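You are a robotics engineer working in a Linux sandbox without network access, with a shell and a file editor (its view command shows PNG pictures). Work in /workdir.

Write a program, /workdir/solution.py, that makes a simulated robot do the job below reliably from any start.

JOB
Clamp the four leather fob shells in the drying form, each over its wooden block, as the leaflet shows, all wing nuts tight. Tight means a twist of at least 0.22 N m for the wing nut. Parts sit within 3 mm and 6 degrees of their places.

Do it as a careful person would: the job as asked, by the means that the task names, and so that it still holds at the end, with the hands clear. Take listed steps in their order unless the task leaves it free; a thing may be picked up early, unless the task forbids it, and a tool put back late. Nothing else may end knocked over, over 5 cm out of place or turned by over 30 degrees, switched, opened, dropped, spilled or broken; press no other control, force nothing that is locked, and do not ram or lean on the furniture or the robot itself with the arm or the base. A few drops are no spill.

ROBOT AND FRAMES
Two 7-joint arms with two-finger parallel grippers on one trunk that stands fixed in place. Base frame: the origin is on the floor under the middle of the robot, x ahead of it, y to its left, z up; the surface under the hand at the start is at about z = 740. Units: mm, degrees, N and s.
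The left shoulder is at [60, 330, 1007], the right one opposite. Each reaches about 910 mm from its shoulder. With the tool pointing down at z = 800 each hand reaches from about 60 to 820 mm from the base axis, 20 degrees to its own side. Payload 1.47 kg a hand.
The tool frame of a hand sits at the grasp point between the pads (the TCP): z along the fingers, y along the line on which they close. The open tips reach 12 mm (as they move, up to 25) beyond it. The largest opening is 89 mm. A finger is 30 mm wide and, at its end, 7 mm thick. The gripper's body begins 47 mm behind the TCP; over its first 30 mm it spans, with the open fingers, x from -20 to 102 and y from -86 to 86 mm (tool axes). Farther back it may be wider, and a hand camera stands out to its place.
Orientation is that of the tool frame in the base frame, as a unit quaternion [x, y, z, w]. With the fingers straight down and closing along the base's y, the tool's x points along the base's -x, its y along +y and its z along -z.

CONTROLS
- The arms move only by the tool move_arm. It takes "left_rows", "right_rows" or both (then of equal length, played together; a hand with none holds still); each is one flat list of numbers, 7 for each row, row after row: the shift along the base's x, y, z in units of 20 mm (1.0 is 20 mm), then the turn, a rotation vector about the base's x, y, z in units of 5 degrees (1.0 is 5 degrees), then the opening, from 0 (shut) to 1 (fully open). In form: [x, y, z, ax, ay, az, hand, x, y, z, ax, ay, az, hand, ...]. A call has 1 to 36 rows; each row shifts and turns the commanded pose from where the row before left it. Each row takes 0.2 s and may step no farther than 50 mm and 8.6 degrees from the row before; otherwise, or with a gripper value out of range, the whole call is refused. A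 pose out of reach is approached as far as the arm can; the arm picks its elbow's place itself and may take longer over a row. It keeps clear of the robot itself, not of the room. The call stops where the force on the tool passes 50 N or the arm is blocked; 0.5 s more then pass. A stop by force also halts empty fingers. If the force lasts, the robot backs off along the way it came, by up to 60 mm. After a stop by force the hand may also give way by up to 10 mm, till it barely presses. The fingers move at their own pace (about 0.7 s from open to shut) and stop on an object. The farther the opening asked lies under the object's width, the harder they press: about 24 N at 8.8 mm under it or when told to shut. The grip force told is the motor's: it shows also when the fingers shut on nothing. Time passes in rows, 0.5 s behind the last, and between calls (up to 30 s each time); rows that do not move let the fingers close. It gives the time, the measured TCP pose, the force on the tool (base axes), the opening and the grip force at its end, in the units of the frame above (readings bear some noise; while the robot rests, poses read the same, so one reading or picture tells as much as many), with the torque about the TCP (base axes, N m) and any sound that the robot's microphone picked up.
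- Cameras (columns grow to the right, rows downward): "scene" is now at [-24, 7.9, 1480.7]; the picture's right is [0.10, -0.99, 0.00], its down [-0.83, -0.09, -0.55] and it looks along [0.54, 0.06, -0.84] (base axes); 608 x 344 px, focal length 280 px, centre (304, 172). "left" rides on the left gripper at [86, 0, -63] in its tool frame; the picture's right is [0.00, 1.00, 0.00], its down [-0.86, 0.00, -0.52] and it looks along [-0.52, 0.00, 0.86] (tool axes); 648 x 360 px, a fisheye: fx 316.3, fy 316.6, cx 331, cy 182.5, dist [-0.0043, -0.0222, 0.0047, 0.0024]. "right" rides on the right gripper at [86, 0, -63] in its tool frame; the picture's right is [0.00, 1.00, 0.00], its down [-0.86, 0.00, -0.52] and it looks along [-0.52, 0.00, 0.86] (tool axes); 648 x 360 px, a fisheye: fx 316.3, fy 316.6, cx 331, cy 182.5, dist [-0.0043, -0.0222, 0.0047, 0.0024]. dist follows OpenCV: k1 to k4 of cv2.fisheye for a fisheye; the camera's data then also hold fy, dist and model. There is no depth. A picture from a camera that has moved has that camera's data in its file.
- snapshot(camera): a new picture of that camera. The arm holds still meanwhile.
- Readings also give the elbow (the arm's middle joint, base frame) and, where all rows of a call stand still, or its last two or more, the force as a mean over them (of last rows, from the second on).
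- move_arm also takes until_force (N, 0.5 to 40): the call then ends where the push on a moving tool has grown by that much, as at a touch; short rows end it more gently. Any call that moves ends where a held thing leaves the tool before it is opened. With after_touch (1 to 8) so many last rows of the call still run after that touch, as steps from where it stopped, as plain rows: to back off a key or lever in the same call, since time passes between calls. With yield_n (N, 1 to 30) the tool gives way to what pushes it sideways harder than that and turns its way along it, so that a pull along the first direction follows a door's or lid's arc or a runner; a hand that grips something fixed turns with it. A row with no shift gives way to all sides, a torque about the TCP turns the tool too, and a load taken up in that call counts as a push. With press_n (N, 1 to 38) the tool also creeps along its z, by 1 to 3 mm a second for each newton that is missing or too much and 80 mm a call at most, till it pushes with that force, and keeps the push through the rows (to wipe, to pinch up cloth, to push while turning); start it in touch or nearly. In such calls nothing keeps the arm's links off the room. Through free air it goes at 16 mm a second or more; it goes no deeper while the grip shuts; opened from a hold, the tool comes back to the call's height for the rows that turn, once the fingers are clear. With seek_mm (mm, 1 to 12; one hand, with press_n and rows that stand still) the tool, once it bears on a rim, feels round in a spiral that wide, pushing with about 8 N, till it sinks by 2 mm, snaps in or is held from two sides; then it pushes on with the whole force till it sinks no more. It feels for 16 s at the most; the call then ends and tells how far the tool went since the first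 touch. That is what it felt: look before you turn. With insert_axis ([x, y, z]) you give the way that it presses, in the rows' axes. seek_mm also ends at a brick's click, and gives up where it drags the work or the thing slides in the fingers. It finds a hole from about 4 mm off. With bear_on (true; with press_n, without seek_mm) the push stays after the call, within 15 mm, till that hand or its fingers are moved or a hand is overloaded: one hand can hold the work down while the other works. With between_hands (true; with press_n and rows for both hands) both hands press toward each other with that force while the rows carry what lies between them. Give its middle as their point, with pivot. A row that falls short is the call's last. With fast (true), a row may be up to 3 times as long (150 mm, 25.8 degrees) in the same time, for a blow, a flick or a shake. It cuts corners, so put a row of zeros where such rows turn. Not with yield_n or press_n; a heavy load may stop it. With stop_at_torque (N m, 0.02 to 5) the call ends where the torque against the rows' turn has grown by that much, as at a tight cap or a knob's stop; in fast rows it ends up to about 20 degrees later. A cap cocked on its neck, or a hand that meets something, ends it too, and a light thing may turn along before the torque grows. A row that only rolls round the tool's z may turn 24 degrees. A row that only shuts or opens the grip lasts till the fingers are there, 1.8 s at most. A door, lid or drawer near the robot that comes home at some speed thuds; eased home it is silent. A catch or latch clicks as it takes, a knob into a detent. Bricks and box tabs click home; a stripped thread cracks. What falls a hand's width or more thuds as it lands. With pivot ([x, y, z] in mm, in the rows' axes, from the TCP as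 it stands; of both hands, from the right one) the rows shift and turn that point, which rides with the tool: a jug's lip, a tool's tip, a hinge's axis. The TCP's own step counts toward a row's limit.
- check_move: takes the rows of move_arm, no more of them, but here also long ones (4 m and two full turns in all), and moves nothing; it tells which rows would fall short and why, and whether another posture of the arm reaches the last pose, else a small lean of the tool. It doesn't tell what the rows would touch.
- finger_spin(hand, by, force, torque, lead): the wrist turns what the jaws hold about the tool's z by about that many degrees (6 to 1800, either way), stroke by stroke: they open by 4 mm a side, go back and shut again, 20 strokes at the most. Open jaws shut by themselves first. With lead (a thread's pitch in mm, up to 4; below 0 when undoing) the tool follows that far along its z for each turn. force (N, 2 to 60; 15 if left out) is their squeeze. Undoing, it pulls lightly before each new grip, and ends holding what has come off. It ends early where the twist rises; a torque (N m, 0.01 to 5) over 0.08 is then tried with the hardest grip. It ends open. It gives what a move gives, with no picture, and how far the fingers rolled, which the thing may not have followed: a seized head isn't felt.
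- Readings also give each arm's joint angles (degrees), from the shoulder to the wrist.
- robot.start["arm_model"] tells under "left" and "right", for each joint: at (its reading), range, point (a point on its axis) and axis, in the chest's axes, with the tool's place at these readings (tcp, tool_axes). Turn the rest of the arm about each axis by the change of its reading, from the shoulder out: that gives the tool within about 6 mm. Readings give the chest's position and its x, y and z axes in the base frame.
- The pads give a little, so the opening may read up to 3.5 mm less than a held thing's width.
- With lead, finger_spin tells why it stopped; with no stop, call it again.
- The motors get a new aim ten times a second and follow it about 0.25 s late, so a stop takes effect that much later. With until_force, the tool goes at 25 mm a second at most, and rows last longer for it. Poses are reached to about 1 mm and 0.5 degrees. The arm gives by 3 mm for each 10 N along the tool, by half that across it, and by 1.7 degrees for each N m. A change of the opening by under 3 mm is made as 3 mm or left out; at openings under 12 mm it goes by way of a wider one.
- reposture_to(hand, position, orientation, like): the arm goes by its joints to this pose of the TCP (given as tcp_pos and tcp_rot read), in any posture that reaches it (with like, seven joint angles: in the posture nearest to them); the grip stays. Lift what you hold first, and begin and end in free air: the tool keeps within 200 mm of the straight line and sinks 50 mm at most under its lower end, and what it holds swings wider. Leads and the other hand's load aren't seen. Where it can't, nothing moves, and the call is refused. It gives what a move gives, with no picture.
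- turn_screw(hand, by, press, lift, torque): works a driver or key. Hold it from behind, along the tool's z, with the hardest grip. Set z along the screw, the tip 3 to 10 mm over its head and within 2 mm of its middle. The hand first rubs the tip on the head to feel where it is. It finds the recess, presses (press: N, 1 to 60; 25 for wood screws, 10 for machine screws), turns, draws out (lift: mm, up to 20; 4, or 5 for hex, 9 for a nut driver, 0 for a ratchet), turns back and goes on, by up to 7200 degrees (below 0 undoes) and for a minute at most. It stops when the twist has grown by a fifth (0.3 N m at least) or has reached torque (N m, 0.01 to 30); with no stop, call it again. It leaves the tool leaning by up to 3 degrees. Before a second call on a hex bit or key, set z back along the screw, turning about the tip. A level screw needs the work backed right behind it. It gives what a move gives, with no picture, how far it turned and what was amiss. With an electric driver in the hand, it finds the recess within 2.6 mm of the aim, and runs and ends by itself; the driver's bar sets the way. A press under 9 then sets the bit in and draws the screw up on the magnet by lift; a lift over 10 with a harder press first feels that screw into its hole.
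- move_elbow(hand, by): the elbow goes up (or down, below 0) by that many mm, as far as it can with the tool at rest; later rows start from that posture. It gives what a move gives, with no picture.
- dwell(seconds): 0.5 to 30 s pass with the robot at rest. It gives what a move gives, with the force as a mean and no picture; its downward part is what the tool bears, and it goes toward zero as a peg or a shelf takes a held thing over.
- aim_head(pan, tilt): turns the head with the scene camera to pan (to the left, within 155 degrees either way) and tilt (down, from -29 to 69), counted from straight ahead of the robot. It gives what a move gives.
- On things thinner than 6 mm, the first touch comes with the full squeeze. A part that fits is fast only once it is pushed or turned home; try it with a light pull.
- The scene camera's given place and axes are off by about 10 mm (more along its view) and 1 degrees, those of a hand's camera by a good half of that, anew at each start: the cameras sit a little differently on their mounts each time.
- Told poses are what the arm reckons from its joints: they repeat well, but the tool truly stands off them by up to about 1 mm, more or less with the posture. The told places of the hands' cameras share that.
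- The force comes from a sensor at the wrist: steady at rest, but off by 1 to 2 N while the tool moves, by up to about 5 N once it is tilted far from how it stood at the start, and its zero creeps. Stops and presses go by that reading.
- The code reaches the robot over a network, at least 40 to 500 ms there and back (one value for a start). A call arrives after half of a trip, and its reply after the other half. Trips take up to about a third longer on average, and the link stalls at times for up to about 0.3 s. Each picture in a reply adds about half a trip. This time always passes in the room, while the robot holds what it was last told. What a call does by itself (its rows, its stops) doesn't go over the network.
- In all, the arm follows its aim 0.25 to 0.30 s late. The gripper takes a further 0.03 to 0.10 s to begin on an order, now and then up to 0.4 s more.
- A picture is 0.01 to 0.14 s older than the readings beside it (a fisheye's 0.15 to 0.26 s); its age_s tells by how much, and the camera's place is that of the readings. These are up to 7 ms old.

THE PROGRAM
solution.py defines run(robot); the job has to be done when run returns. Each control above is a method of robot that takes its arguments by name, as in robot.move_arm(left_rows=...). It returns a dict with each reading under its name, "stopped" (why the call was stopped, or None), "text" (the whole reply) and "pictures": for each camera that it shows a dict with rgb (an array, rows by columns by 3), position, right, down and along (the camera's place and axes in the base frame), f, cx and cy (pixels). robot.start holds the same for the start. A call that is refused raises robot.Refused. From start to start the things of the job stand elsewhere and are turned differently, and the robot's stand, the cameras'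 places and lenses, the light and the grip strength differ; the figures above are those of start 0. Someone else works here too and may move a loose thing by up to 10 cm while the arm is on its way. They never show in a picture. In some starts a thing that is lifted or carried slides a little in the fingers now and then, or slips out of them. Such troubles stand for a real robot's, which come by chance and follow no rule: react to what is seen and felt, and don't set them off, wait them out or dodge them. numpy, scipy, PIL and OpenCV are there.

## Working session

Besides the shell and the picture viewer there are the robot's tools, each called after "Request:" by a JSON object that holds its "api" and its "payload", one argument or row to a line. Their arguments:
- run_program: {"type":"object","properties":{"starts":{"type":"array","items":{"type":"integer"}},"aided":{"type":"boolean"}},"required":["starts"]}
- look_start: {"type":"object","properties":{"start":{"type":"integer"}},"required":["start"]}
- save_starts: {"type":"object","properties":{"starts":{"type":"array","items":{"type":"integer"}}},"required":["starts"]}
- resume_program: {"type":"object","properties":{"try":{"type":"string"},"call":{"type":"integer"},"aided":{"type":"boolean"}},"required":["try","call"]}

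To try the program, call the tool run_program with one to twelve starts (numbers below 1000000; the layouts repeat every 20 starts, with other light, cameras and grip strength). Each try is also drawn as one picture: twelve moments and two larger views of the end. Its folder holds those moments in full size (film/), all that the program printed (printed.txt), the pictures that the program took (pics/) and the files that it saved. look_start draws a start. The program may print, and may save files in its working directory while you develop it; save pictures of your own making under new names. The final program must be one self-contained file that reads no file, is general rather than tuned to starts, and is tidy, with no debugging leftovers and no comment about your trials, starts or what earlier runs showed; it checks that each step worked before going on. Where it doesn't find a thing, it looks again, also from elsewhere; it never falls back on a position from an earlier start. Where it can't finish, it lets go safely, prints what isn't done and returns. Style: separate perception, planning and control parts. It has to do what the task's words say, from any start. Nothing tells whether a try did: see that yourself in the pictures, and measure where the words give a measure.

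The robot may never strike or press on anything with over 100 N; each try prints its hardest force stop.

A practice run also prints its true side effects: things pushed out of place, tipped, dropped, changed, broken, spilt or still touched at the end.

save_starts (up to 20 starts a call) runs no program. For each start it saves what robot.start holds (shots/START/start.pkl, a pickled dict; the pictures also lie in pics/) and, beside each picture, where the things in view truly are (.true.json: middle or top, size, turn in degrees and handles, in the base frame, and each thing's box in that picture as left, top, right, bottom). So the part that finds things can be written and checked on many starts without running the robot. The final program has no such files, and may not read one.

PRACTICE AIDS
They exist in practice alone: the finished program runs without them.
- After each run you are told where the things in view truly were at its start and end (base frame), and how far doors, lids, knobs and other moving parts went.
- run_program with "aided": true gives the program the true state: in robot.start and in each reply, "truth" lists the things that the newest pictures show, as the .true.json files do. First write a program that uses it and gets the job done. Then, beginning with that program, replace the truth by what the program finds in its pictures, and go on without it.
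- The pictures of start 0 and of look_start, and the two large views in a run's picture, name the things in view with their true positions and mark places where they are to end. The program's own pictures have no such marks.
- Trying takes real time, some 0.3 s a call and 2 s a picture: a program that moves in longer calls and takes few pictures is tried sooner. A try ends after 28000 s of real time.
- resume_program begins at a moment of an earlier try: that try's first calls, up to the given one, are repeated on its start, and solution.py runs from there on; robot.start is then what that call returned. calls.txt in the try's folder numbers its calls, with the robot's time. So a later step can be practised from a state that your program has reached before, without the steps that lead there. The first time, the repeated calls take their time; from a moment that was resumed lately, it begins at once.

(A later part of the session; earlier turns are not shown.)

```bash
cd /workdir; cat src/e_control.py; sed -n 1,330p src/f_job.py
```

```text
# ======================================================================================
# Control: the moves of one arm
# ======================================================================================

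STILL = np.zeros(6)
FASTEST_ROLL = 22.5  # Degrees a row.


class Setback(Exception):
    """A step did not go as planned, but may be tried again."""


class Shortfall(Setback):
    """An arm could not follow its way in the posture that it had."""


class Impasse(Exception):
    """The job cannot go on."""


class Arm:
    """One arm with its hand and camera."""

    def __init__(self, robot, side):
        self.robot, self.side, self.optics = robot, side, Optics()
        self.hold, self.opening = None, FULL_GAP
        self.offset = STILL  # From the told pose to the one that the camera's data give.
        self._read(robot.start)

    def _read(self, reply):
        names = ("tcp_pos", "tcp_rot", "finger_gap", "ft_torque", "elbow", "joint angles")
        place, rotation, self.gap, self.torque, self.elbow, self.joints = (reply[f"{self.side}_{n}"] for n in names)
        self.told = pose(place, Rotation.from_quat(rotation).as_matrix())

    @property
    def pose(self):
        return nudged(self.told, self.offset)

    def _call(self, control, **arguments):
        """Tells why the call was stopped, or None."""
        try:
            reply = getattr(self.robot, control)(**arguments)
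        except self.robot.Refused as refusal:
            raise Setback(f"the {self.side} arm refused a move: {refusal}") from refusal
        self._read(reply)
        if self.hold and self.gap < 2:
            name, self.hold = self.hold.shape.name, None
            raise Setback(f"the {name} slipped out of the fingers")
        return reply["stopped"]

    def _play(self, steps, **options):
        opening = min(self.opening / FULL_GAP, 1)
        rows = [float(number) for step in steps for number in (*step[:3] / 20, *step[3:] / 5, opening)]
        return self._call("move_arm", **{self.side + "_rows": rows}, **options)

    @property
    def carried(self):
        """Points of the fingers and of what they hold, in the tool frame."""
        if self.hold:
            return np.vstack([finger_points(self.gap), self.hold.points])
        return np.vstack([finger_points(self.gap), finger_points(self.opening)])

    def reposture(self, goal):
        """Go to a pose that faces away from the shoulder, with the elbow up and the wrist unwound."""
        shoulder_turn = -SIDES[self.side] * bearing(self.side, goal[:3, 3])
        self._call("reposture_to", hand=self.side, position=goal[:3, 3].tolist(),
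                   orientation=Rotation.from_matrix(goal[:3, :3]).as_quat().tolist(),
                   like=[shoulder_turn, -14, 0, 129, 0, 65, 0])

    def raise_elbow(self):
        """Bring the elbow back over the arm if it has wandered aside, where it costs reach and might meet a wall."""
        wrist = posture(self.side, self.pose)[1] - SHOULDER[self.side]
        if abs((self.elbow - SHOULDER[self.side]) @ unit(np.cross(Z, wrist))) > 55:
            self._call("move_elbow", hand=self.side, by=150)

    def follow(self, poses, within=3.0):
        """Go through the poses in free air, and come to rest within so many mm and degrees of the last."""
        for _ in range(3):
            steps = []
            for start, goal in zip([self.pose] + poses, poses):
                count = max(rows_between(start, goal), 1)
                steps += [difference(goal, start) / count] * count
            for leg in np.array_split(steps + [STILL], len(steps) // 14 + 1):
                stopped = self._play(leg)
                if len(leg) > 5:
                    self.raise_elbow()
                if stopped:
                    raise (Shortfall if "blocked" in stopped else Setback)(f"the {self.side} arm was {stopped}")
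            poses = poses[-1:]
            miss = np.linalg.norm(difference(poses[0], self.pose).reshape(2, 3), axis=1).max()
            if miss < within or miss > 25:
                break
        if miss > within + 2:
            raise Shortfall(f"the {self.side} arm fell short")

    def rise(self, height):
        start = self.pose
        self.follow([shifted(start, Z * up) for up in np.linspace(0, height, int(height / 15) + 2)[1:]], within=10)

    def feel(self, goal, force):
        """Go slowly to the goal. Tells whether a touch ended the move first."""
        step = difference(goal, self.pose)
        count = min(int(max(norm(step[:3]), norm(step[3:])) / 3 + 1), 36)
        return self._play([step / count] * count, until_force=force) is not None

    def bear_down(self, force, **options):
        self._play([STILL] * 2, press_n=force, insert_axis=[0, 0, -1], **options)

    def grip(self, width):
        """Close the fingers on something of this width, or fail."""
        self.open(0)
        if abs(self.gap - width) > 4.5:
            raise Setback(f"the fingers closed to {self.gap:.0f} mm, not {width:.0f} mm")

    def open(self, gap):
        self.hold, self.opening = None, gap
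        self._play([STILL])

    def roll(self, degrees, pace=FASTEST_ROLL, sink=0.0, **options):
        """Turn about the upright tool's axis. Tells whether the move was stopped."""
        count = int(np.clip(np.ceil(abs(degrees) / pace), 1, 36))
        axis = -self.pose[:3, 2]
        return self._play([np.r_[-sink * Z, degrees * axis] / count] * count, **options) is not None

    def strain(self, degrees):
        """Turn a little against what is held, and rest. Gives the torque about the upright axis."""
        self._play([np.r_[0, 0, 0, -degrees * self.pose[:3, 2]], STILL, STILL])
        return self.torque[2]

    def look(self):
        view = View(self.robot.snapshot(camera=self.side)["pictures"][self.side], self.optics, self.gap)
        self.offset = difference(view.tool, self.told)
        return view


# ======================================================================================
# The job
# ======================================================================================

FRAME_PLACE, NUT_PLACES = STEPS["frame"][0], STEPS["wing nuts"]
SNUG, TIGHT = 0.12, 0.37  # N m. Each nut is taken well past the 0.22 asked for, as its neighbours relieve it.
NUT_STIFFNESS, GRIP_STIFFNESS = 0.011, 0.06  # N m gained in a degree while a seated nut turns, and while it stands.
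SLACK = 0.8  # Left under each wing nut until all four are on, since one alone would lever the frame up.
THREADED = STUD_HEIGHT - LEAD_IN - 2.5  # A wing nut lower than this cannot come off its stud.
ATTEMPTS = 16


class Workplace:
    """Moves the arms about the table, and keeps what is known of it up to date."""

    def __init__(self, robot):
        self.robot, self.world, self.head = robot, World(), Optics()
        self.arms = {side: Arm(robot, side) for side in SIDES}
        self.arm = None  # The arm that is out over the table. The other one is parked.
        self.doubts = []  # Points at which a close look found no part.

    def use(self, side):
        if self.arm and self.arm.side != side:
            self.park()
        self.arm = self.arms[side]
        return self.arm

    def move(self, goal, within):
        arm = self.arm
        arm.follow(route(arm.side, arm.pose, goal, arm.carried, Relief(self.world)), within)

    def park(self):
        """Take the arm out of the way, and untwist its shoulder if need be."""
        goal = self.world.parking[self.arm.side]
        retry(lambda: self.move(goal, 15), 3)
        if abs(self.arm.joints[2]) > 45:
            self.arm.reposture(goal)

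    def travel(self, goal, within=3.0):
        try:
            self.move(goal, within)
        except Shortfall:
            self.park()
            self.move(goal, within)

    def effort(self, side, tool):
        """The cost of getting a hand to this pose."""
        if side == self.arm.side:
            return abs(twist_of(side, tool) - twist_of(side, self.arm.pose)) / 90
        return np.inf if self.arm.hold else 4.0

    def look_at(self, target, distance, lean, facing=None, sides=tuple(SIDES)):
        """A view of the target from the hand that gets there most easily."""
        relief, options = Relief(self.world), []
        for side in sides:
            wanted = facing_of(self.arms[side].pose) if facing is None else facing
            cost, tool = viewpoint(side, relief, target, distance, wanted, lean) or (np.inf, None)
            options.append((cost + self.effort(side, tool) if tool is not None else cost, side, tool))
        if not cheapest(options):
            raise Setback("no hand can look there")
        _, side, tool = cheapest(options)
        arm = self.use(side)
        arm.opening = arm.opening if arm.hold else FULL_GAP
        self.travel(tool, within=15)
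        return arm.look()

    def set_up(self):
        world = self.world
        corners = table_corners(View(self.robot.start["pictures"]["scene"], self.head), world.grid, world.table)
        if corners is not None:
            world.fence_in(corners)
        self.stow()
        self.overlook()
        self.stow()
        for side in ("right", "left"):
            self.use(side)
            retry(self.calibrate, 3)
            retry(self.locate_form, 3)
            for aside in (150, 300, 450):
                self.survey(carry(world.base, (-SIDES[side] * aside, -60, 0)), SMALL_PARTS, any_side=False)

    def stow(self):
        """Choose where the hands wait, as far as the walls are known, and bring both there."""
        for side, arm in self.arms.items():
            self.world.parking[side] = parking(side, Relief(self.world))
            arm.reposture(self.world.parking[side])

    def overlook(self):
        """Find the table, the frame, the base and the leaflet with the head's camera."""
        world = self.world
        for pan, tilt_down in ((0, 52), (15, 45), (-15, 45), (0, 62), (0, 38)):
            self.robot.aim_head(pan=pan, tilt=tilt_down)
            view = View(self.robot.snapshot(camera="scene")["pictures"]["scene"], self.head)
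            middle = (500, 0, world.table)
            frame = find_large(FRAME, view, middle, 450)
            base = frame and find_large(BASE, view, middle, 450, [(FRAME, frame.pose)])
            leaflet = base and find_large(LEAFLET, view, base.pose[:3, 3] + (250, 0, -BASE_THICKNESS), 350,
                                          [(FRAME, frame.pose), (BASE, base.pose)], (-40, 41), (25, 25, 3, 0.1, 1, 6))
            if leaflet:
                world.loose = [frame]
                world.leaflet = level_pose(*leaflet.pose[:2, 3], world.table, azimuth(leaflet.pose[:3, 0]))
                world.base = BASE.twin_nearest(base.pose, level_pose(0, 0, 0, -90))
                world.fence_in(table_corners(view, world.grid, world.table))
                world.map_ground(view)
                return
        raise Impasse("the drying form, its frame and the leaflet were not all found")

    def calibrate(self):
        """Learn how the hand's camera sits from four views of the frame, and the frame's height from a touch."""
        arm, world = self.arm, self.world
        arm.optics.correction = np.eye(4)
        frame = next(part for part in world.loose if part.shape is FRAME)
        views, seen = [], []
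        for twist, lean, along in ((-100, 10, 0), (-30, -5, 70), (40, 25, -70), (110, 5, 0)):
            target = carry(frame.pose, (along, 0, FRAME_THICKNESS))
            views.append(self.look_at(target, 215, lean, bearing(arm.side, target) + twist, [arm.side]))
            found = find_large(FRAME, views[-1], (*frame.pose[:2, 3], world.table), 130, spread=(20, 20, 5, 1, 1, 6))
            if found is None:
                raise Setback("the frame was not seen")
            seen.append(found.pose)
            frame.pose = level_pose(*found.pose[:2, 3], world.table, azimuth(found.pose[:3, 0]))
        frame.pose = calibrate(views, seen, frame.pose, 3.0).pose
        world.table = self.touch(frame.pose) - FRAME_THICKNESS
        result = calibrate(views, [frame.pose] * 4, shifted(frame.pose, Z * (world.table - frame.pose[2, 3])), 0.02)
        if result.quality < 0.6:
            raise Setback("the views of the frame do not agree")
        frame.pose = result.pose

    def touch(self, frame):
        """The height of the frame's top, felt with shut fingers at its nearer end."""
        arm = self.arm
        spot = min(carry(frame, [(x, 0, FRAME_THICKNESS) for x in (-101, 101)]),
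                   key=lambda point: abs(norm((point - SHOULDER[arm.side])[:2]) - 450))
        tool = hand_pose(spot + Z * fingertip(0), bearing(arm.side, spot) + 60)
        arm.opening = 0
        self.travel(shifted(tool, 14 * Z))
        if not arm.feel(shifted(tool, -8 * Z), 4):
            raise Setback("the frame was not felt")
        arm.bear_down(4)
        height = arm.pose[2, 3] - fingertip(0)
        arm.rise(20)
        return height

    def held_covers(self):
        hold = self.arm.hold
        return [(hold.shape, self.arm.pose @ hold.grip)] if hold else []

    def track_form(self, view, span=0):
        """Bring the form's pose up to date from a close view, or from a full one if it may have moved by a span.

        Tells whether it was seen.
        """
        world = self.world
        framed = FRAME_PLACE in world.fitted
        shape, local = (FRAME, world.fitted[FRAME_PLACE]) if framed else (BASE, np.eye(4))
        covers = self.held_covers() + [(s, T) for s, T in world.fitted_things() if not framed or s in (WASHER, NUT)]
        guess = shifted(world.base, Z * (world.table + BASE_THICKNESS - world.base[2, 3])) @ local
        seen = fit(shape, guess, [view], (3, 3, 0.3, 0.01, 0.01, 1.5), covers=covers)
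        if seen.quality < 0.7 and span:
            foot = (*guess[:2, 3], shape.bottom(guess))
            found = find_large(shape, view, foot, span, self.held_covers(), spread=(20, 20, 0.3, 0.01, 0.01, 6))
            seen = found and fit(shape, shape.twin_nearest(found.pose, guess), [view], (3, 3, 0.3, 0.01, 0.01, 1.5),
                                 covers=self.held_covers())
        if seen and seen.quality >= 0.5:
            world.base = (seen.pose if span else tempered(seen, guess, view, covers)) @ inverse(local)
            return True
        return False

    def locate_form(self):
        """Look down on the whole form and at the leaflet behind it."""
        world = self.world
        for distance in (260, 340):
            view = self.look_at(world.base[:3, 3], distance, 15, sides=[self.arm.side])
            if self.track_form(view, span=140):
                world.leaflet = refit_leaflet(world.leaflet, view, self.held_covers() + [(BASE, world.base)])
                if not self.arm.hold:
                    world.map_ground(view)
                return view
        raise Setback("the form was not seen")

    def survey(self, target, shapes, any_side=True, distance=320):
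        """Look for loose parts round the target, on the table and on the form."""
        world = self.world
        try:
            view = self.look_at((*target[:2], world.table), distance, 18, facing=np.copysign(90, target[1] - world.base[1, 3]))
        except Setback:
            return
        large = [(shape, T) for shape, T in world.things() if shape in (BASE, FRAME, LEAFLET)]
        world.note(spot(shapes, view, (*target[:2], world.table + BOARD_HEIGHT / 2), 0.75 * distance, large, any_side))
        if any_side and norm(target[:2] - world.base[:2, 3]) < 200:
            middle = (*world.base[:2, 3], world.level_under(world.base[:3, 3]))
            world.note(spot(shapes, view, middle, 140, [(FITTINGS, world.base), (LEAFLET, world.leaflet)], on_table=False))
        world.map_ground(view)

    def find(self, shape, wanted, near):
        """Look over the table, from `near` outward, until that many loose parts of the shape are known."""
        world = self.world
        targets = [carry(world.base, (x, y, 0)) for x in range(-500, 501, 200) for y in (-200, 0, 200)]
        for target in sorted(targets + [world.base[:3, 3]], key=lambda point: norm((point - near)[:2])):
            if sum(part.shape is shape and part.merit > 0.57 for part in world.loose) >= wanted:
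                break
            self.survey(target, [shape])
        parts = [part for part in world.loose if part.shape is shape]
        if not parts:
            raise Impasse(f"no {shape.name} was found")
        return min(parts, key=lambda part: apart(part.pose, world.base) + 3000 * max(0.7 - part.merit, 0)
                   + 200 * self.doubts_about(part))

    def doubts_about(self, part):
        return sum(norm((point - part.centre)[:2]) < 20 for point in self.doubts)


def retry(step, attempts):
    for left in reversed(range(attempts)):
        try:
            return step()
        except Setback:
            if not left:
                raise


class Job(Workplace):
    """The steps of the leaflet, each one checked."""

    def __init__(self, robot):
        super().__init__(robot)
        self.failed_grasps = []
        self.tight = set()

    def do(self):
        self.set_up()
        retry(self.draw_base_near, 3)
        for step in ("blocks", "shells", "frame", "washers"):
            self.complete(STEPS[step])
        for place in NUT_PLACES:
            self.install(place)
        self.tighten()

    def complete(self, places):
        """Fill the places, and look them over."""
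        for _ in range(3):
            for place in places:
                self.install(place)
            view = retry(self.locate_form, 3)
            if all([self.confirm(place, view) for place in places]):
                return
        raise Impasse(f"a {places[0].shape.name} does not stay in its place")

    def draw_base_near(self):
        """Where a stud is out of reach, take the base by two pins and slide it toward the robot."""
        world, distance = self.world, plan_pull(self.world)
        if distance < 10:
            return
        pins = [carry(SEATS[k][1], (x, 0, 0)) for k, x in ((0, -PIN_OFFSET["oval"]), (3, PIN_OFFSET["square"]))]
        span = norm(pins[0] - pins[1]) + 2 * PIN_RADIUS
        self.locate_form()
        tool = world.base @ hand_pose(np.mean(pins, axis=0) + Z * (3 + fingertip(span)), 90)
        arm = self.use(min(SIDES, key=lambda side: Relief(world).cost(side, tool) + self.effort(side, tool)))
        arm.opening = span + 9
        try:
            self.travel(shifted(tool, 14 * Z))
            arm.feel(tool, 5)
            arm.grip(span)
            arm.feel(shifted(arm.pose, -X * distance), 35)
        finally:
            world.base = shifted(world.base, (arm.pose - tool)[:3, 3] * (1, 1, 0))
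            self.let_go()
        self.locate_form()

    def install(self, place):
        """Get a part into the place, trying anew after each setback."""
        world, near = self.world, self.world.base[:3, 3]
        for _ in range(ATTEMPTS):
            try:
                if place not in world.fitted:
                    wanted = sum(p.shape is place.shape and p not in world.fitted for step in STEPS.values() for p in step)
                    self.fetch(self.find(place.shape, wanted, near), place)
                if place in world.fitted:
                    if place.shape is NUT and world.fitted[place][2, 3] > WASHER_TOP + 3 * SLACK:
                        self.screw(place, WASHER_TOP + SLACK)
                    return
            except Setback as setback:
                print(f"Trying again, as {setback}.")
                near = self.arm.pose[:3, 3]
                self.recover(place)
        raise Impasse(f"a {place.shape.name} could not be fitted")

    def fetch(self, part, place):
        """Take the part and fit it, or set it down so that it can be taken better."""
        part = self.examine(part, place)
        if part is None or part.shape is not place.shape:
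            return
        home = self.home_of(part, place)
        if home is not None:
            self.world.forget(part)
            self.world.fitted[place] = home
            return
        grasp = self.choose_grasp(part, place)
        self.take(part, grasp)
        if grasp.detours:
            self.put_down(place)
        else:
            self.insert(place)

    def choose_grasp(self, part, place):
        def bias(side, tool):
            return self.effort(side, tool) + 25 * sum(rows_between(tool, T) <= 1 for T in self.failed_grasps)

        grasp = plan_grasp(part, place, Relief(self.world, without=part), bias)
        if grasp is None:
            self.world.forget(part)
            raise Setback(f"a {part.shape.name} is out of reach")
        return grasp

    def examine(self, part, place):
        """See the part from two close viewpoints. Gives what is truly there, or None."""
        world, grasp = self.world, self.choose_grasp(part, place)
        arm, relief = self.use(grasp.side), Relief(world)
        facing = facing_of(grasp.tool) + 70 * self.doubts_about(part)
        hover = viewpoint(arm.side, relief, part.centre, 140 + 0.8 * part.shape.radius, facing)
        world.forget(part)
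        if hover is None:
            return None
        world.loose.append(part)
        arm.opening, views = FULL_GAP, []
        for tool in (side_step(arm.side, relief, hover[1]), hover[1]):
            self.travel(tool, within=15)
            views.append(arm.look())
```

```bash
cd /workdir; sed -n 330,640p src/f_job.py; cat x/hook.py
```

```text
            views.append(arm.look())
        seen = identify(part, views)
        world.loose = [other for other in world.loose if not overlap(other, seen or part) and other is not part]
        if seen is None:
            self.doubts.append(part.centre)
            self.survey(part.centre, [part.shape], distance=260)
            return None
        world.note([seen])
        for view in views:
            world.map_ground(view)
        return seen if seen in world.loose else None

    def take(self, part, grasp):
        arm, tool, hold = self.use(grasp.side), grasp.tool, grasp.hold
        height = fingertip(hold.width) - carry(hold.grip, part.shape.points)[:, 2].min()
        self.failed_grasps.append(tool)
        arm.opening = grasp.opening
        self.travel(tool @ pose((0, 0, -height - 6)))
        if arm.feel(tool, 5):
            if norm(difference(tool, arm.pose)[:3]) > 8:
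                raise Setback("something is under the fingers")
            arm.rise(0.5 + max(fingertip(hold.width) - fingertip(arm.gap), 0))
        shortfall = carry(inverse(arm.pose), tool[:3, 3]) * (1, 0, 1)
        arm.grip(hold.width)
        self.failed_grasps.pop()
        self.world.vacate(part)
        arm.hold = Hold(part.shape, shifted(hold.grip, shortfall), arm.gap, part.pose)
        arm.rise(25)

    def check_hold(self):
        """See how the part now sits between the fingers."""
        arm = self.arm
        view = arm.look()
        seen = fit_held(arm.hold.shape, arm.hold.grip, view)
        if seen.quality < 0.4:
            raise Setback(f"the {seen.shape.name} does not sit well in the fingers")
        arm.hold.grip = seen.pose
        return view

    def put_down(self, place):
        """Set the held part aside."""
        arm, world = self.arm, self.world
        shape = arm.hold.shape
        goal = plan_put_down(arm.side, arm.pose, arm.hold, place, Relief(world))
        if goal is None:
            raise Setback(f"there is no room to put the {shape.name} down")
        self.travel(shifted(goal, 14 * Z))
        arm.feel(shifted(goal, -3 * Z), 3)
        landing = settled(shape, arm.pose @ arm.hold.grip, world.table)
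        self.let_go()
        world.note([Sighting(shape, landing, 1.0, 1.0, 1.0)])

    def let_go(self):
        arm = self.arm
        arm.open(min(max(arm.gap + 11, arm.opening), FULL_GAP))
        arm.rise(45)

    def insert(self, place):
        arm, world = self.arm, self.world
        for tries_left in (2, 1, 0):
            local, home = self.line_up(place)
            grip = arm.hold.grip
            if self.lower(place, home):
                break
            arm.rise(place.entry + 10)
            if not tries_left or angle_between(grip[:3, 2], arm.hold.grip[:3, 2]) > 12:
                raise Setback(f"the {place.shape.name} does not go into its place")
            self.locate_form()
        self.let_go()
        world.fitted[place] = local
        view = arm.look()
        self.track_form(view)
        if not self.confirm(place, view):
            self.locate_form()

    def line_up(self, place):
        """Bring the held part just over its place. Gives that place in the base's frame and in the robot's."""
        arm, world = self.arm, self.world
        for _ in range(5):
            placing = plan_placing(arm.side, arm.hold, place, Relief(world), self.effort)
            if placing is None:
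                raise Setback(f"the {place.shape.name} cannot be fitted as it is held")
            local = placing[1]
            offset = stand_off(place, arm.hold.tool_for(world.base @ local))
            self.travel(arm.hold.tool_for(shifted(world.base @ local, offset)))
            view = self.check_hold()
            if not self.track_form(view):
                self.locate_form()
                continue
            home = world.base @ local
            if place.on_stud:
                home = shifted(home, find_stud(home, world.base[2, 3], view, self.held_covers()))
            miss = difference(shifted(home, offset), arm.pose @ arm.hold.grip)
            if norm(miss[:3]) < 6 and norm(miss[3:]) < 6:
                self.travel(arm.hold.tool_for(shifted(home, Z * (place.entry + 5))), within=0.7)
                return local, home
        raise Setback(f"the {place.shape.name} could not be lined up")

    def lower(self, place, home):
        """Let the held part down along its guide, feeling for the way in. Tells whether it went in."""
        arm, grip = self.arm, self.arm.hold.grip

        def height():
            return max((arm.pose @ held)[2, 3] for held in (grip, arm.hold.grip)) - home[2, 3]

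        for _ in range(3):
            arm.feel(shifted(arm.pose, -Z * (height() + 2)), 2.5)
            touched_at = height()
            if touched_at > 1.5:
                arm.bear_down(4 if place.shape is WASHER else 6)
            if height() > place.entry - 2:
                arm.bear_down(6, seek_mm=3)
            if height() < 3 or height() > touched_at - 2:
                break
        self.check_hold()
        falls_home_from = place.entry - WASHER_THICKNESS if place.shape is WASHER else min(place.entry / 2, 6) + 0.3
        return height() < falls_home_from and apart(arm.pose @ arm.hold.grip, home) < 8

    def home_of(self, seen, place):
        """The pose in the base's frame that the part has if it sits in the place, or None."""
        local = inverse(self.world.base) @ seen.pose
        lowest = WASHER_TOP if place.shape is NUT else place.pose[2, 3]
        home = place.shape.twin_nearest(place.pose, local)
        turned = 0 if place.on_stud else angle_between(local[:3, 0], home[:3, 0])
        fits = apart(local, home) < 2.5 and lowest - 2.5 < local[2, 3] < home[2, 3] + 2.5 and max(turned, tilt(local)) < 5.5
        return None if not fits else local if place.shape is NUT else home

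    def confirm(self, place, view):
        """Check a fitted part in a view. One that is amiss counts as loose again."""
        world = self.world
        seen = fit(place.shape, world.base @ world.fitted.pop(place), [view], (1.5, 1.5, 1, 1.5, 1.5, 5))
        home = self.home_of(seen, place) if seen.merit > 0.45 else None
        if home is None:
            seen.quality = seen.detail = 1.0
            world.note([seen])
        else:
            world.fitted[place] = home
        return home is not None

    def recover(self, place):
        """Empty the hand, and see where the form and the part have got to."""
        at_form = apart(self.arm.pose, self.world.base) < 200
        part_known = self.empty_hand(place) or place in self.world.fitted
        where = self.arm.pose[:3, 3]
        if at_form:
            with contextlib.suppress(Setback):
                self.locate_form()
        if not part_known:
            self.survey(where, [place.shape], distance=260)

    def empty_hand(self, place):
        """Set what is held aside, or else on what is under the hand. Tells whether a part was set aside."""
        arm = self.arm
        for _ in range(2):
            with contextlib.suppress(Setback):
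                if arm.hold:
                    arm.rise(25)
                    self.put_down(place)
                    return True
        with contextlib.suppress(Setback):
            if arm.hold:
                arm.feel(shifted(arm.pose, Z * (self.world.table - arm.pose[2, 3])), 3)
        with contextlib.suppress(Setback):
            self.let_go()
        return False

    def tighten(self):
        """Tighten the wing nuts crosswise, round after round, until none of them gives any more."""
        for place in NUT_PLACES:
            self.persist(self.screw, place)
        for _ in range(8):
            if max([self.persist(self.wring, place) for place in NUT_PLACES]) < 18:
                return
        raise Impasse("the wing nuts keep giving")

    def persist(self, step, place):
        for _ in range(4):
            try:
                return step(place)
            except Setback as setback:
                print(f"Trying again, as {setback}.")
                self.recover(place)
        raise Impasse("a wing nut could not be tightened")

    @contextlib.contextmanager
    def fingers_round_nut(self, place, grip):
        """Lower the open fingers round a wing nut, and lift them afterwards. Gives the facing at which turns end."""
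        plan = plan_strokes(place, Relief(self.world), self.effort)
        if plan is None:
            raise Impasse("a stud is out of reach")
        _, side, last = plan
        arm, tool = self.use(side), self.nut_grasp(place, grip, last)
        arm.opening = WING_SPAN + 14
        self.travel(shifted(tool, 14 * Z))
        try:
            if arm.feel(tool, 5):
                raise Setback("something is under the fingers")
            yield last
        finally:
            self.let_go()

    def nut_grasp(self, place, grip, last):
        """The hand on the wings, with up to half a turn to go till it faces `last`."""
        nut = self.world.base @ self.world.fitted[place]
        facing = last + 15 + (azimuth(nut[:3, 0]) + grip.facing - last - 15) % 180
        return turning_pose(np.r_[nut[:2, 3], self.world.base[2, 3]], facing, grip)

    def grip_nut(self, place, grip, last):
        """Close the fingers on the wings. Gives the angle that the hand has left to turn."""
        arm, tool = self.arm, self.nut_grasp(place, grip, last)
        arm.roll(twist_of(arm.side, tool) - twist_of(arm.side, arm.pose))
        arm.follow([tool])
        arm.grip(grip.width)
        return (facing_of(arm.pose) - last - 10) % 360 + 10

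    def screw(self, place, down_to=None):
        """Turn a wing nut by its wings' tips, half a turn at a time, until it is snug or down to that height."""
        world, snug = self.world, False
        with self.fingers_round_nut(place, BY_TIPS) as last:
            for stroke in range(18):
                if stroke % 3 == 0 or snug:
                    self.sight_nut(place)
                height = world.fitted[place][2, 3]
                to_go = (height - down_to) / THREAD_PITCH * 360 if down_to else 360
                if to_go < 40 or (snug and height < WASHER_TOP + 2.5):
                    return
                angle = min(self.grip_nut(place, BY_TIPS, last), to_go)
                start = facing_of(self.arm.pose)
                snug = self.arm.roll(-angle, FASTEST_ROLL if down_to else 9, THREAD_PITCH * angle / 360,
                                     stop_at_torque=SNUG)
                turned = (start - facing_of(self.arm.pose) + 10) % 360 - 10
                world.fitted[place] = world.fitted[place] @ level_pose(0, 0, -THREAD_PITCH * turned / 360, -turned)
                self.arm.open(WING_SPAN + 14)
            raise Setback("a wing nut does not run down its thread")

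    def wring(self, place):
        """Turn a wing nut by its wings' flats, in small steps, until it withstands the full twist. Gives the angle."""
        world, turned = self.world, 0.0
        self.tight.discard(place)
        with self.fingers_round_nut(place, BY_FLATS) as last:
            arm = self.arm
            if not self.track_form(arm.look()):
                raise Setback("the form is not where it was")
            idle_torque = arm.torque[2]
            while turned < 500:
                left = self.grip_nut(place, BY_FLATS, last)
                twist, stiffness = arm.torque[2] - idle_torque, GRIP_STIFFNESS
                while left > 0:
                    step, before = float(np.clip((TIGHT - twist) / stiffness, 2, 20)), twist
                    twist = arm.strain(-step) - idle_torque
                    left, turned = left - step, turned + step
                    stiffness = max((twist - before) / step, NUT_STIFFNESS)
                    yaw = facing_of(arm.pose) + twist / GRIP_STIFFNESS - azimuth(world.base[:3, 0])
                    world.fitted[place] = level_pose(*world.fitted[place][:3, 3], yaw)
                    if twist >= TIGHT:
                        self.tight.add(place)
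                        return turned
                arm.open(WING_SPAN + 14)
            raise Setback("a wing nut does not get tight")

    def sight_nut(self, place):
        """See how far the nut between the open fingers has come."""
        world, view = self.world, self.arm.look()
        if not self.track_form(view):
            raise Setback("the form is not where it was")
        guess = world.base @ world.fitted[place]
        seen = fit_on_stud(guess, view)
        local = inverse(world.base) @ seen.pose
        if seen.quality > 0.5 and apart(local, place.pose) < 4:
            world.fitted[place] = level_pose(*local[:3, 3], azimuth(local[:3, 0]))
        elif world.fitted[place][2, 3] > THREADED:
            del world.fitted[place]
            world.note([Sighting(NUT, guess, 1.0, 1.0, 1.0)])
            raise Setback("a wing nut is not seen on its stud")

    def withdraw(self):
        """Take the hands clear, and say what is not done."""
        if self.arm and self.arm.hold:
            self.empty_hand(next(p for step in STEPS.values() for p in step if p.shape is self.arm.hold.shape))
        try:
            if self.arm:
                self.park()
        except Setback as trouble:
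            print(f"The hands may not be clear, as {trouble}.")
        for name, places in STEPS.items():
            missing = sum(place not in self.world.fitted for place in places)
            if missing:
                print(f"Not done: {missing} of {len(places)} {name} not fitted.")
        if len(self.tight) < len(STUDS):
            print(f"Not done: {len(STUDS) - len(self.tight)} of {len(STUDS)} wing nuts not tightened.")


def run(robot):
    job = Job(robot)
    try:
        job.do()
        print("The shells are clamped and all wing nuts are tight.")
    except (Setback, Impasse) as trouble:
        print(f"Stopping, as {trouble}.")
    finally:
        job.withdraw()


# ---- development logger ----
import time as _time, traceback as _tb, pickle as _pk, builtins as _bi
np.set_printoptions(precision=1, suppress=True, linewidth=250)
_S = dict(t=0.0, n=0, truth=None, t0=_time.time(), job=None)
_L = open("log.txt", "w", buffering=1)
def log(*a): _bi.print(f"[{_S['n']} {_S['t']:.0f}]", *a, file=_L)
def print(*a):
    log("PRINT", *a); _bi.print(f"[{_S['n']}]", *a)
def _p(T): return f"{T[:3,3]} yaw {azimuth(T[:3,0]):.1f} tilt {tilt(T):.1f}"
def _s(s): return "None" if s is None else f"{s.shape.name} c{s.centre} yaw {azimuth(s.pose[:3,0]):.1f} tilt {tilt(s.pose):.1f} q{s.quality:.2f} d{s.detail:.2f} v{s.visible:.2f}"
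def _true(c):
    if not _S["truth"]: return ""
    t = min(_S["truth"], key=lambda t: norm(np.array(t["centre"]) - c)); return f" TRUE {t['name']} {t['centre']} yaw {t['yaw']} tilt {t['tilt']}"
def _sw(side, T, elbow):
    w = T[:3, 3] - HAND_LENGTH * T[:3, 2] - SHOULDER[side]
    return SIDES[side] * (np.array(elbow) - SHOULDER[side]) @ unit(np.cross(Z, w))
class _Robot:
    def __init__(s, r): s._r = r; s.start = r.start; s.Refused = r.Refused
    def __getattr__(s, name):
        f = getattr(s._r, name)
        def call(**a):
            if _time.time() - _S["t0"] > _S.get("limit", 9000): raise TimeoutError("development time limit")
            r = f(**a); _S["n"] += 1; _S["t"] = r.get("time_s", _S["t"])
            if name == "snapshot": _S["truth"] = r.get("truth"); log("   . snapshot", a["camera"]); return r
            side = "left" if "left_rows" in a or a.get("hand") == "left" else "right"; k = side + "_"
            T = pose(r[k + "tcp_pos"], Rotation.from_quat(r[k + "tcp_rot"]).as_matrix())
            o = {x: y for x, y in a.items() if not x.endswith("rows") and x not in ("insert_axis", "position", "orientation", "like")}
            log("   .", name[:9], side[0], len(a.get(k + "rows", [])) // 7, o or "", T[:3, 3], f"tw {twist_of(side,T):.1f} ln {180-tilt(T):.1f} gap {r[k+'finger_gap']} F", r[k + "ft_force"], "T", r[k + "ft_torque"], "q", np.round(r[k + "joint angles"]).astype(int), "el", np.round(r[k + "elbow"]).astype(int), "sw %.0f" % _sw(side, T, r[k + "elbow"]), (r["stopped"] or "")[:110], *[f"{x}={y}" for x, y in r.items() if "sound" in x or "went" in x or "micro" in x])
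            return r
        return call
def _wrap(owner, name, before=None, after=None):
    f = getattr(owner, name) if not isinstance(owner, dict) else owner[name]
    def g(*a, **k):
        if before: before(*a, **k)
        try: r = f(*a, **k)
        except Setback as e:
            if not getattr(e, "seen", 0): e.seen = 1; log("SETBACK in", name, e)
            raise
        if after: after(r, *a, **k)
        return r
    if isinstance(owner, dict): owner[name] = g
    else: setattr(owner, name, g)
_G = globals(); _last = {}
_wrap(_G, "fit_thoroughly", after=lambda r, *a, **k: _last.__setitem__("fit", r))
_wrap(_G, "fit", after=lambda r, *a, **k: _last.__setitem__("fit", r))
_wrap(_G, "identify", after=lambda r, p, v: log("identify", _s(p), "->", _s(r), _true((r or p).centre)))
_wrap(_G, "fit_held", after=lambda r, s, g, v: log("held", difference(r.pose, g), f"q{r.quality:.2f} d{r.detail:.2f} v{r.visible:.2f}", s.centre(v.tool @ r.pose), _true(s.centre(v.tool @ r.pose))))
_wrap(_G, "find_stud", after=lambda r, *a: log("stud", r, f"q{_last['fit'].quality:.2f} v{_last['fit'].visible:.2f}"))
_wrap(_G, "calibrate", after=lambda r, v, *a: log("calibrate", _s(r), difference(v[0].optics.correction, np.eye(4)).round(2).tolist(), _true(r.centre)))
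_wrap(_G, "spot", after=lambda r, *a, **k: log("spot", "; ".join(f"{s.shape.name} {s.centre.round()} t{tilt(s.pose):.0f} m{s.merit:.2f}" for s in r)))
_wrap(_G, "plan_pull", after=lambda r, *a: log("pull", r))
_wrap(Workplace, "track_form", before=lambda j, *a, **k: _last.__setitem__("b", j.world.base), after=lambda r, j, *a, **k: log("form", r, difference(j.world.base, _last["b"])[[0, 1, 2, 5]], _p(j.world.base), f"q{_last['fit'].quality:.2f} v{_last['fit'].visible:.2f}"))
_wrap(Workplace, "touch", after=lambda r, *a: log("touch", r))
_wrap(Job, "choose_grasp", after=lambda g, *a: log("grasp", g.side, g.tool[:3, 3], f"tw {twist_of(g.side,g.tool):.0f} ln {180-tilt(g.tool):.0f} w {g.hold.width:.1f}/{g.opening:.0f} cost {g.cost:.1f} det {g.detours}"))
_wrap(Job, "home_of", after=lambda r, j, s, p: apart(inverse(j.world.base) @ s.pose, p.pose) < 15 and log("home", r is not None, s.shape.name, difference(inverse(j.world.base) @ s.pose, p.shape.twin_nearest(p.pose, inverse(j.world.base) @ s.pose)), f"m{s.merit:.2f}", _true(s.centre)))
_wrap(Job, "lower", after=lambda r, j, p, h: log("lower", r, difference(j.arm.pose @ j.arm.hold.grip, h)))
_wrap(Job, "sight_nut", after=lambda r, j, p: log("nut", _p(j.world.fitted[p]), f"q{_last['fit'].quality:.2f}", carry(inverse(j.arm.pose), (j.world.base @ j.world.fitted[p])[:3, 3]), _true(NUT.centre(j.world.base @ j.world.fitted[p]))))
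_wrap(Job, "wring", after=lambda r, j, p: log("wrung %.0f" % r, _p(j.world.fitted[p])))
_wrap(Arm, "strain", after=lambda r, a, d: log("strain %.1f -> %.2f gap %.1f" % (d, r, a.gap)))
_wrap(_G, "fit_on_stud", after=lambda r, *a: _last.__setitem__("fit", r))
for _n in ("install", "screw", "tighten", "put_down", "recover", "wring", "complete", "take", "insert", "examine", "draw_base_near", "withdraw"):
    _wrap(Job, _n, before=lambda j, *a, _n=_n: log("==", _n, *[f"{x.shape.name} {x.pose[:2,3]}" if isinstance(x, Place) else x for x in a if isinstance(x, (Place, float))], f"real {_time.time()-_S['t0']:.0f}"))
_wrap(Workplace, "survey", before=lambda j, t, *a, **k: log("== survey", t))
_wrap(Arm, 'follow', after=lambda r, a, poses, within=3: (lambda d: (norm(d[:3]) > 1 or norm(d[3:]) > .7) and log('miss', d))(difference(poses[-1], a.pose)))
_look = Arm.look
def _look2(s):
    before = s.pose; v = _look(s); d = difference(v.tool, before)
    if norm(d[:3]) > .9 or norm(d[3:]) > .2: log("bias", d.round(2).tolist())
    _pk.dump(dict(gap=s.gap, correction=s.optics.correction, hold=s.hold and (s.hold.shape.name, s.hold.grip), base=_S["job"].world.base), open(f"look{_S['n']}.pk", "wb"))
    return v
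Arm.look = _look2
_init = Job.__init__
def _init2(s, r): _init(s, r); _S["job"] = s
Job.__init__ = _init2
_run = run
def run(robot):
    try: _run(_Robot(robot))
    except Exception:
        log(_tb.format_exc()); _bi.print(_tb.format_exc()[-900:])
    log("END real", _time.time() - _S["t0"])
```

```bash
cd /workdir; cat runs/017_start143/log.txt | cut -c1-260; ls runs/017_start143/pics; cat lib.py; cat x/drops.py
```

```text
[0 0] start [422.9, 186.9, 1039.8]
[1 4]    . reposture l 0 {'hand': 'left'} [408.5 300.  979.6] tw -0.0 ln 0.0 gap 88.8 F [0.2, -0.1, -0.4] T [0.02, 0.03, 0.0] q [  5 -24   0 138   0  66   0] el [ -10  337 1296] sw 1 
[2 7]    . reposture r 0 {'hand': 'right'} [ 408.4 -360.   980. ] tw -0.1 ln 0.2 gap 88.8 F [-0.2, -0.3, -0.1] T [0.05, -0.03, 0.0] q [ -4 -24  -1 138   0  66   0] el [ -11 -326 1296] sw 2 
[3 9]    . aim_head r 0 {'pan': 0, 'tilt': 52} [ 408.6 -359.9  980.2] tw 0.1 ln 0.3 gap 88.8 F [0.0, 0.0, 0.0] T [0.0, 0.0, 0.0] q [ -4 -24  -1 138   0  66   0] el [ -11 -326 1296] sw 2 
[4 9]    . snapshot scene
[5 11]    . reposture l 0 {'hand': 'left'} [408.7 299.9 979.8] tw -0.1 ln 0.0 gap 88.8 F [0.0, 0.1, -0.3] T [-0.02, 0.01, -0.01] q [  5 -24   0 138   0  66   0] el [ -10  337 1296] sw 1 
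[6 12]    . reposture r 0 {'hand': 'right'} [ 408.2 -299.1  980.2] tw 0.1 ln 0.5 gap 88.8 F [0.0, -0.4, 0.3] T [0.07, 0.01, 0.0] q [  5 -24   0 138   0  66   0] el [ -11 -336 1296] sw -1 
[6 12] PRINT Stopping, as no hand can look there.
[6 12] == withdraw real 13
[7 13]    . move_arm r 2  [ 409.3 -299.4  980.2] tw 0.2 ln 0.6 gap 88.8 F [-0.2, -0.2, 0.2] T [0.04, -0.03, 0.0] q [  5 -24   0 138   0  66  -1] el [ -10 -336 1296] sw 0 
[7 13] PRINT Not done: 4 of 4 blocks not fitted.
[7 13] PRINT Not done: 4 of 4 shells not fitted.
[7 13] PRINT Not done: 1 of 1 frame not fitted.
[7 13] PRINT Not done: 4 of 4 washers not fitted.
[7 13] PRINT Not done: 4 of 4 wing nuts not fitted.
[7 13] PRINT Not done: 4 of 4 wing nuts not tightened.
[7 13] END real 13.374084949493408
000_left.json
000_left.png
000_right.json
000_right.png
000_scene.json
000_scene.png
005_scene.json
005_scene.png
import pickle,json,glob,os,sys,time
for f in sorted(glob.glob('/workdir/src/[a-f]_*.py')): exec(compile(open(f).read(),f,'exec'))
def loadp(f):
    d=pickle.load(open(f,'rb')); return list(d['pictures'].values())[0]
def save(n,im): cv2.imwrite('/workdir/v/'+n+'.png',np.ascontiguousarray(im[...,::-1]) if im.ndim==3 else im)
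def draw(view,items,sc=1.5,mask=False,im=None):
    im=np.clip(view.rgb,0,255).astype(np.uint8) if im is None else im
    im=cv2.resize((255*(im/255.)**.8).astype(np.uint8),None,fx=sc,fy=sc,interpolation=cv2.INTER_CUBIC)
    if mask:
        m=cv2.resize(view.hidden(),None,fx=sc,fy=sc)>.5; im[cv2.Canny(m.astype(np.uint8)*255,50,100)>0]=(255,0,0)
    for sh,T in items:
        P,n,K=contour(sh,T,view); uv=view.project(carry(T,P))
        for u in uv:
            x,y=np.round((u+.5)*sc-.5).astype(int)
            if 0<=x<im.shape[1] and 0<=y<im.shape[0]: im[y:y+1+(sc>2),x:x+1+(sc>2)]=(0,255,255)
    return im
np.set_printoptions(precision=2,suppress=True,linewidth=200)
def truth_of(s):
    T={}
    for f in glob.glob(f'/workdir/shots/{s}/pics/*.true.json'):
        d=json.load(open(f))
        for t in (d if isinstance(d,list) else d['things']): T[(t['name'],tuple(t['centre']))]=t
    return list(T.values())
def load_view(f,optics):
    d=pickle.load(open(f,'rb')); p=list(d['pictures'].values())[0]
    if 'correction' in d and np.abs(d['correction']-np.eye(4)).max()>0: optics.correction=d['correction']
    return View(p,optics,d.get('gap'))
def views_of(s,side,names):
    o=Optics(); return [load_view(f'/workdir/runs/009_start{s}/{side}_{n}.pkl',o) for n in names]
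_optics={}
def run_view(run,n):
    """View for snapshot call n of a run folder, with the optics' mat colour learnt from the earlier pictures."""
    d=f'/workdir/runs/{run}'
    looks=sorted(int(os.path.basename(f)[4:-3]) for f in glob.glob(d+'/look*.pk'))
    pics=sorted(f for f in glob.glob(d+'/pics/*.png') if 'scene' not in f and '/000_' not in f)
    def pic(f):
        p=json.load(open(f[:-4]+'.json')); p['rgb']=cv2.imread(f)[...,::-1].copy(); return p
    f=pics[looks.index(n)]; side=f.split('_')[-1][:-4]
    if (run,side) not in _optics:
        o=_optics[run,side]=Optics()
        for g in [g for g in pics if side in os.path.basename(g)][:14]: View(pic(g),o)
    o=copy.copy(_optics[run,side]); o.mat_samples=list(o.mat_samples)
    m=pickle.load(open(f'{d}/look{n}.pk','rb')); o.correction=m['correction']
    v=View(pic(f),o,m['gap']); v.meta=m; v.raw=pic(f)['rgb']; return v
def crop(view,items,centre,half=55,sc=4):
    u=view.project(np.array(centre,float)); im=draw(view,items,sc,im=getattr(view,'raw',None))
    im=cv2.copyMakeBorder(im,half*sc,half*sc,half*sc,half*sc,cv2.BORDER_CONSTANT)
    x,y=np.clip(np.round(u*sc).astype(int),0,np.array(view.size)*sc); return im[y:y+2*half*sc,x:x+2*half*sc]
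def grid(ims,cols):
    ims=list(ims)+[np.zeros_like(ims[0])]*(-len(ims)%cols)
    return np.vstack([np.hstack(ims[i:i+cols]) for i in range(0,len(ims),cols)])


# ---- fault injection (practice only): let parts go in mid-carry, and put the belief about the base off ----
def _inject(seed):
    rng = np.random.default_rng(seed); dropped = {}; follow = Arm.follow; insert = Job.insert; state = dict(place=None, n=0, k=int(rng.integers(3, 15)))
    def follow2(s, poses, within=3.0):
        place = state["place"]
        if s.hold and place is not None and place not in dropped and len(poses) > 2:
            dropped[place] = rng.random() < 0.6
            if dropped[place]:
                k = int(rng.integers(1, len(poses) + 1)); follow(s, poses[:k], 10)
                log("INJECT drop", s.hold.shape.name, (s.pose @ s.hold.grip)[:3, 3])
                s.opening = s.gap + 10; s._play([STILL])
                hold, s.hold = s.hold, None; s.rise(20); s.hold = hold
                s.opening = 0; s._play([STILL]); log("INJECT still held")
        return follow(s, poses, within)
    def insert2(j, place):
        state["place"] = place; state["n"] += 1
        if state["n"] == state["k"]:
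            d = np.r_[rng.uniform(-60, 60, 2), 0, 0, 0, rng.uniform(-12, 12)]; log("INJECT base", d); j.world.base = nudged(j.world.base, d)
        try: return insert(j, place)
        finally: state["place"] = None
    Arm.follow = follow2; Job.insert = insert2
    Job.screw = lambda *a: None; Job.tighten = lambda *a: None
_run2 = run
def run(robot):
    x = robot.start["left_tcp_pos"]; log("start", x)
    for seed, p in _TESTED.items():
        if norm(np.subtract(x, p)) < 1.5: log("INJECT on"); _inject(seed)
    _run2(robot)
_TESTED = {149: (482.3, 268.3, 990.8), 150: (436.4, 153.6, 1016.8), 142: (388.8, 251.6, 1089.6), 151: (399.2, 233.6, 1060.7)}
```

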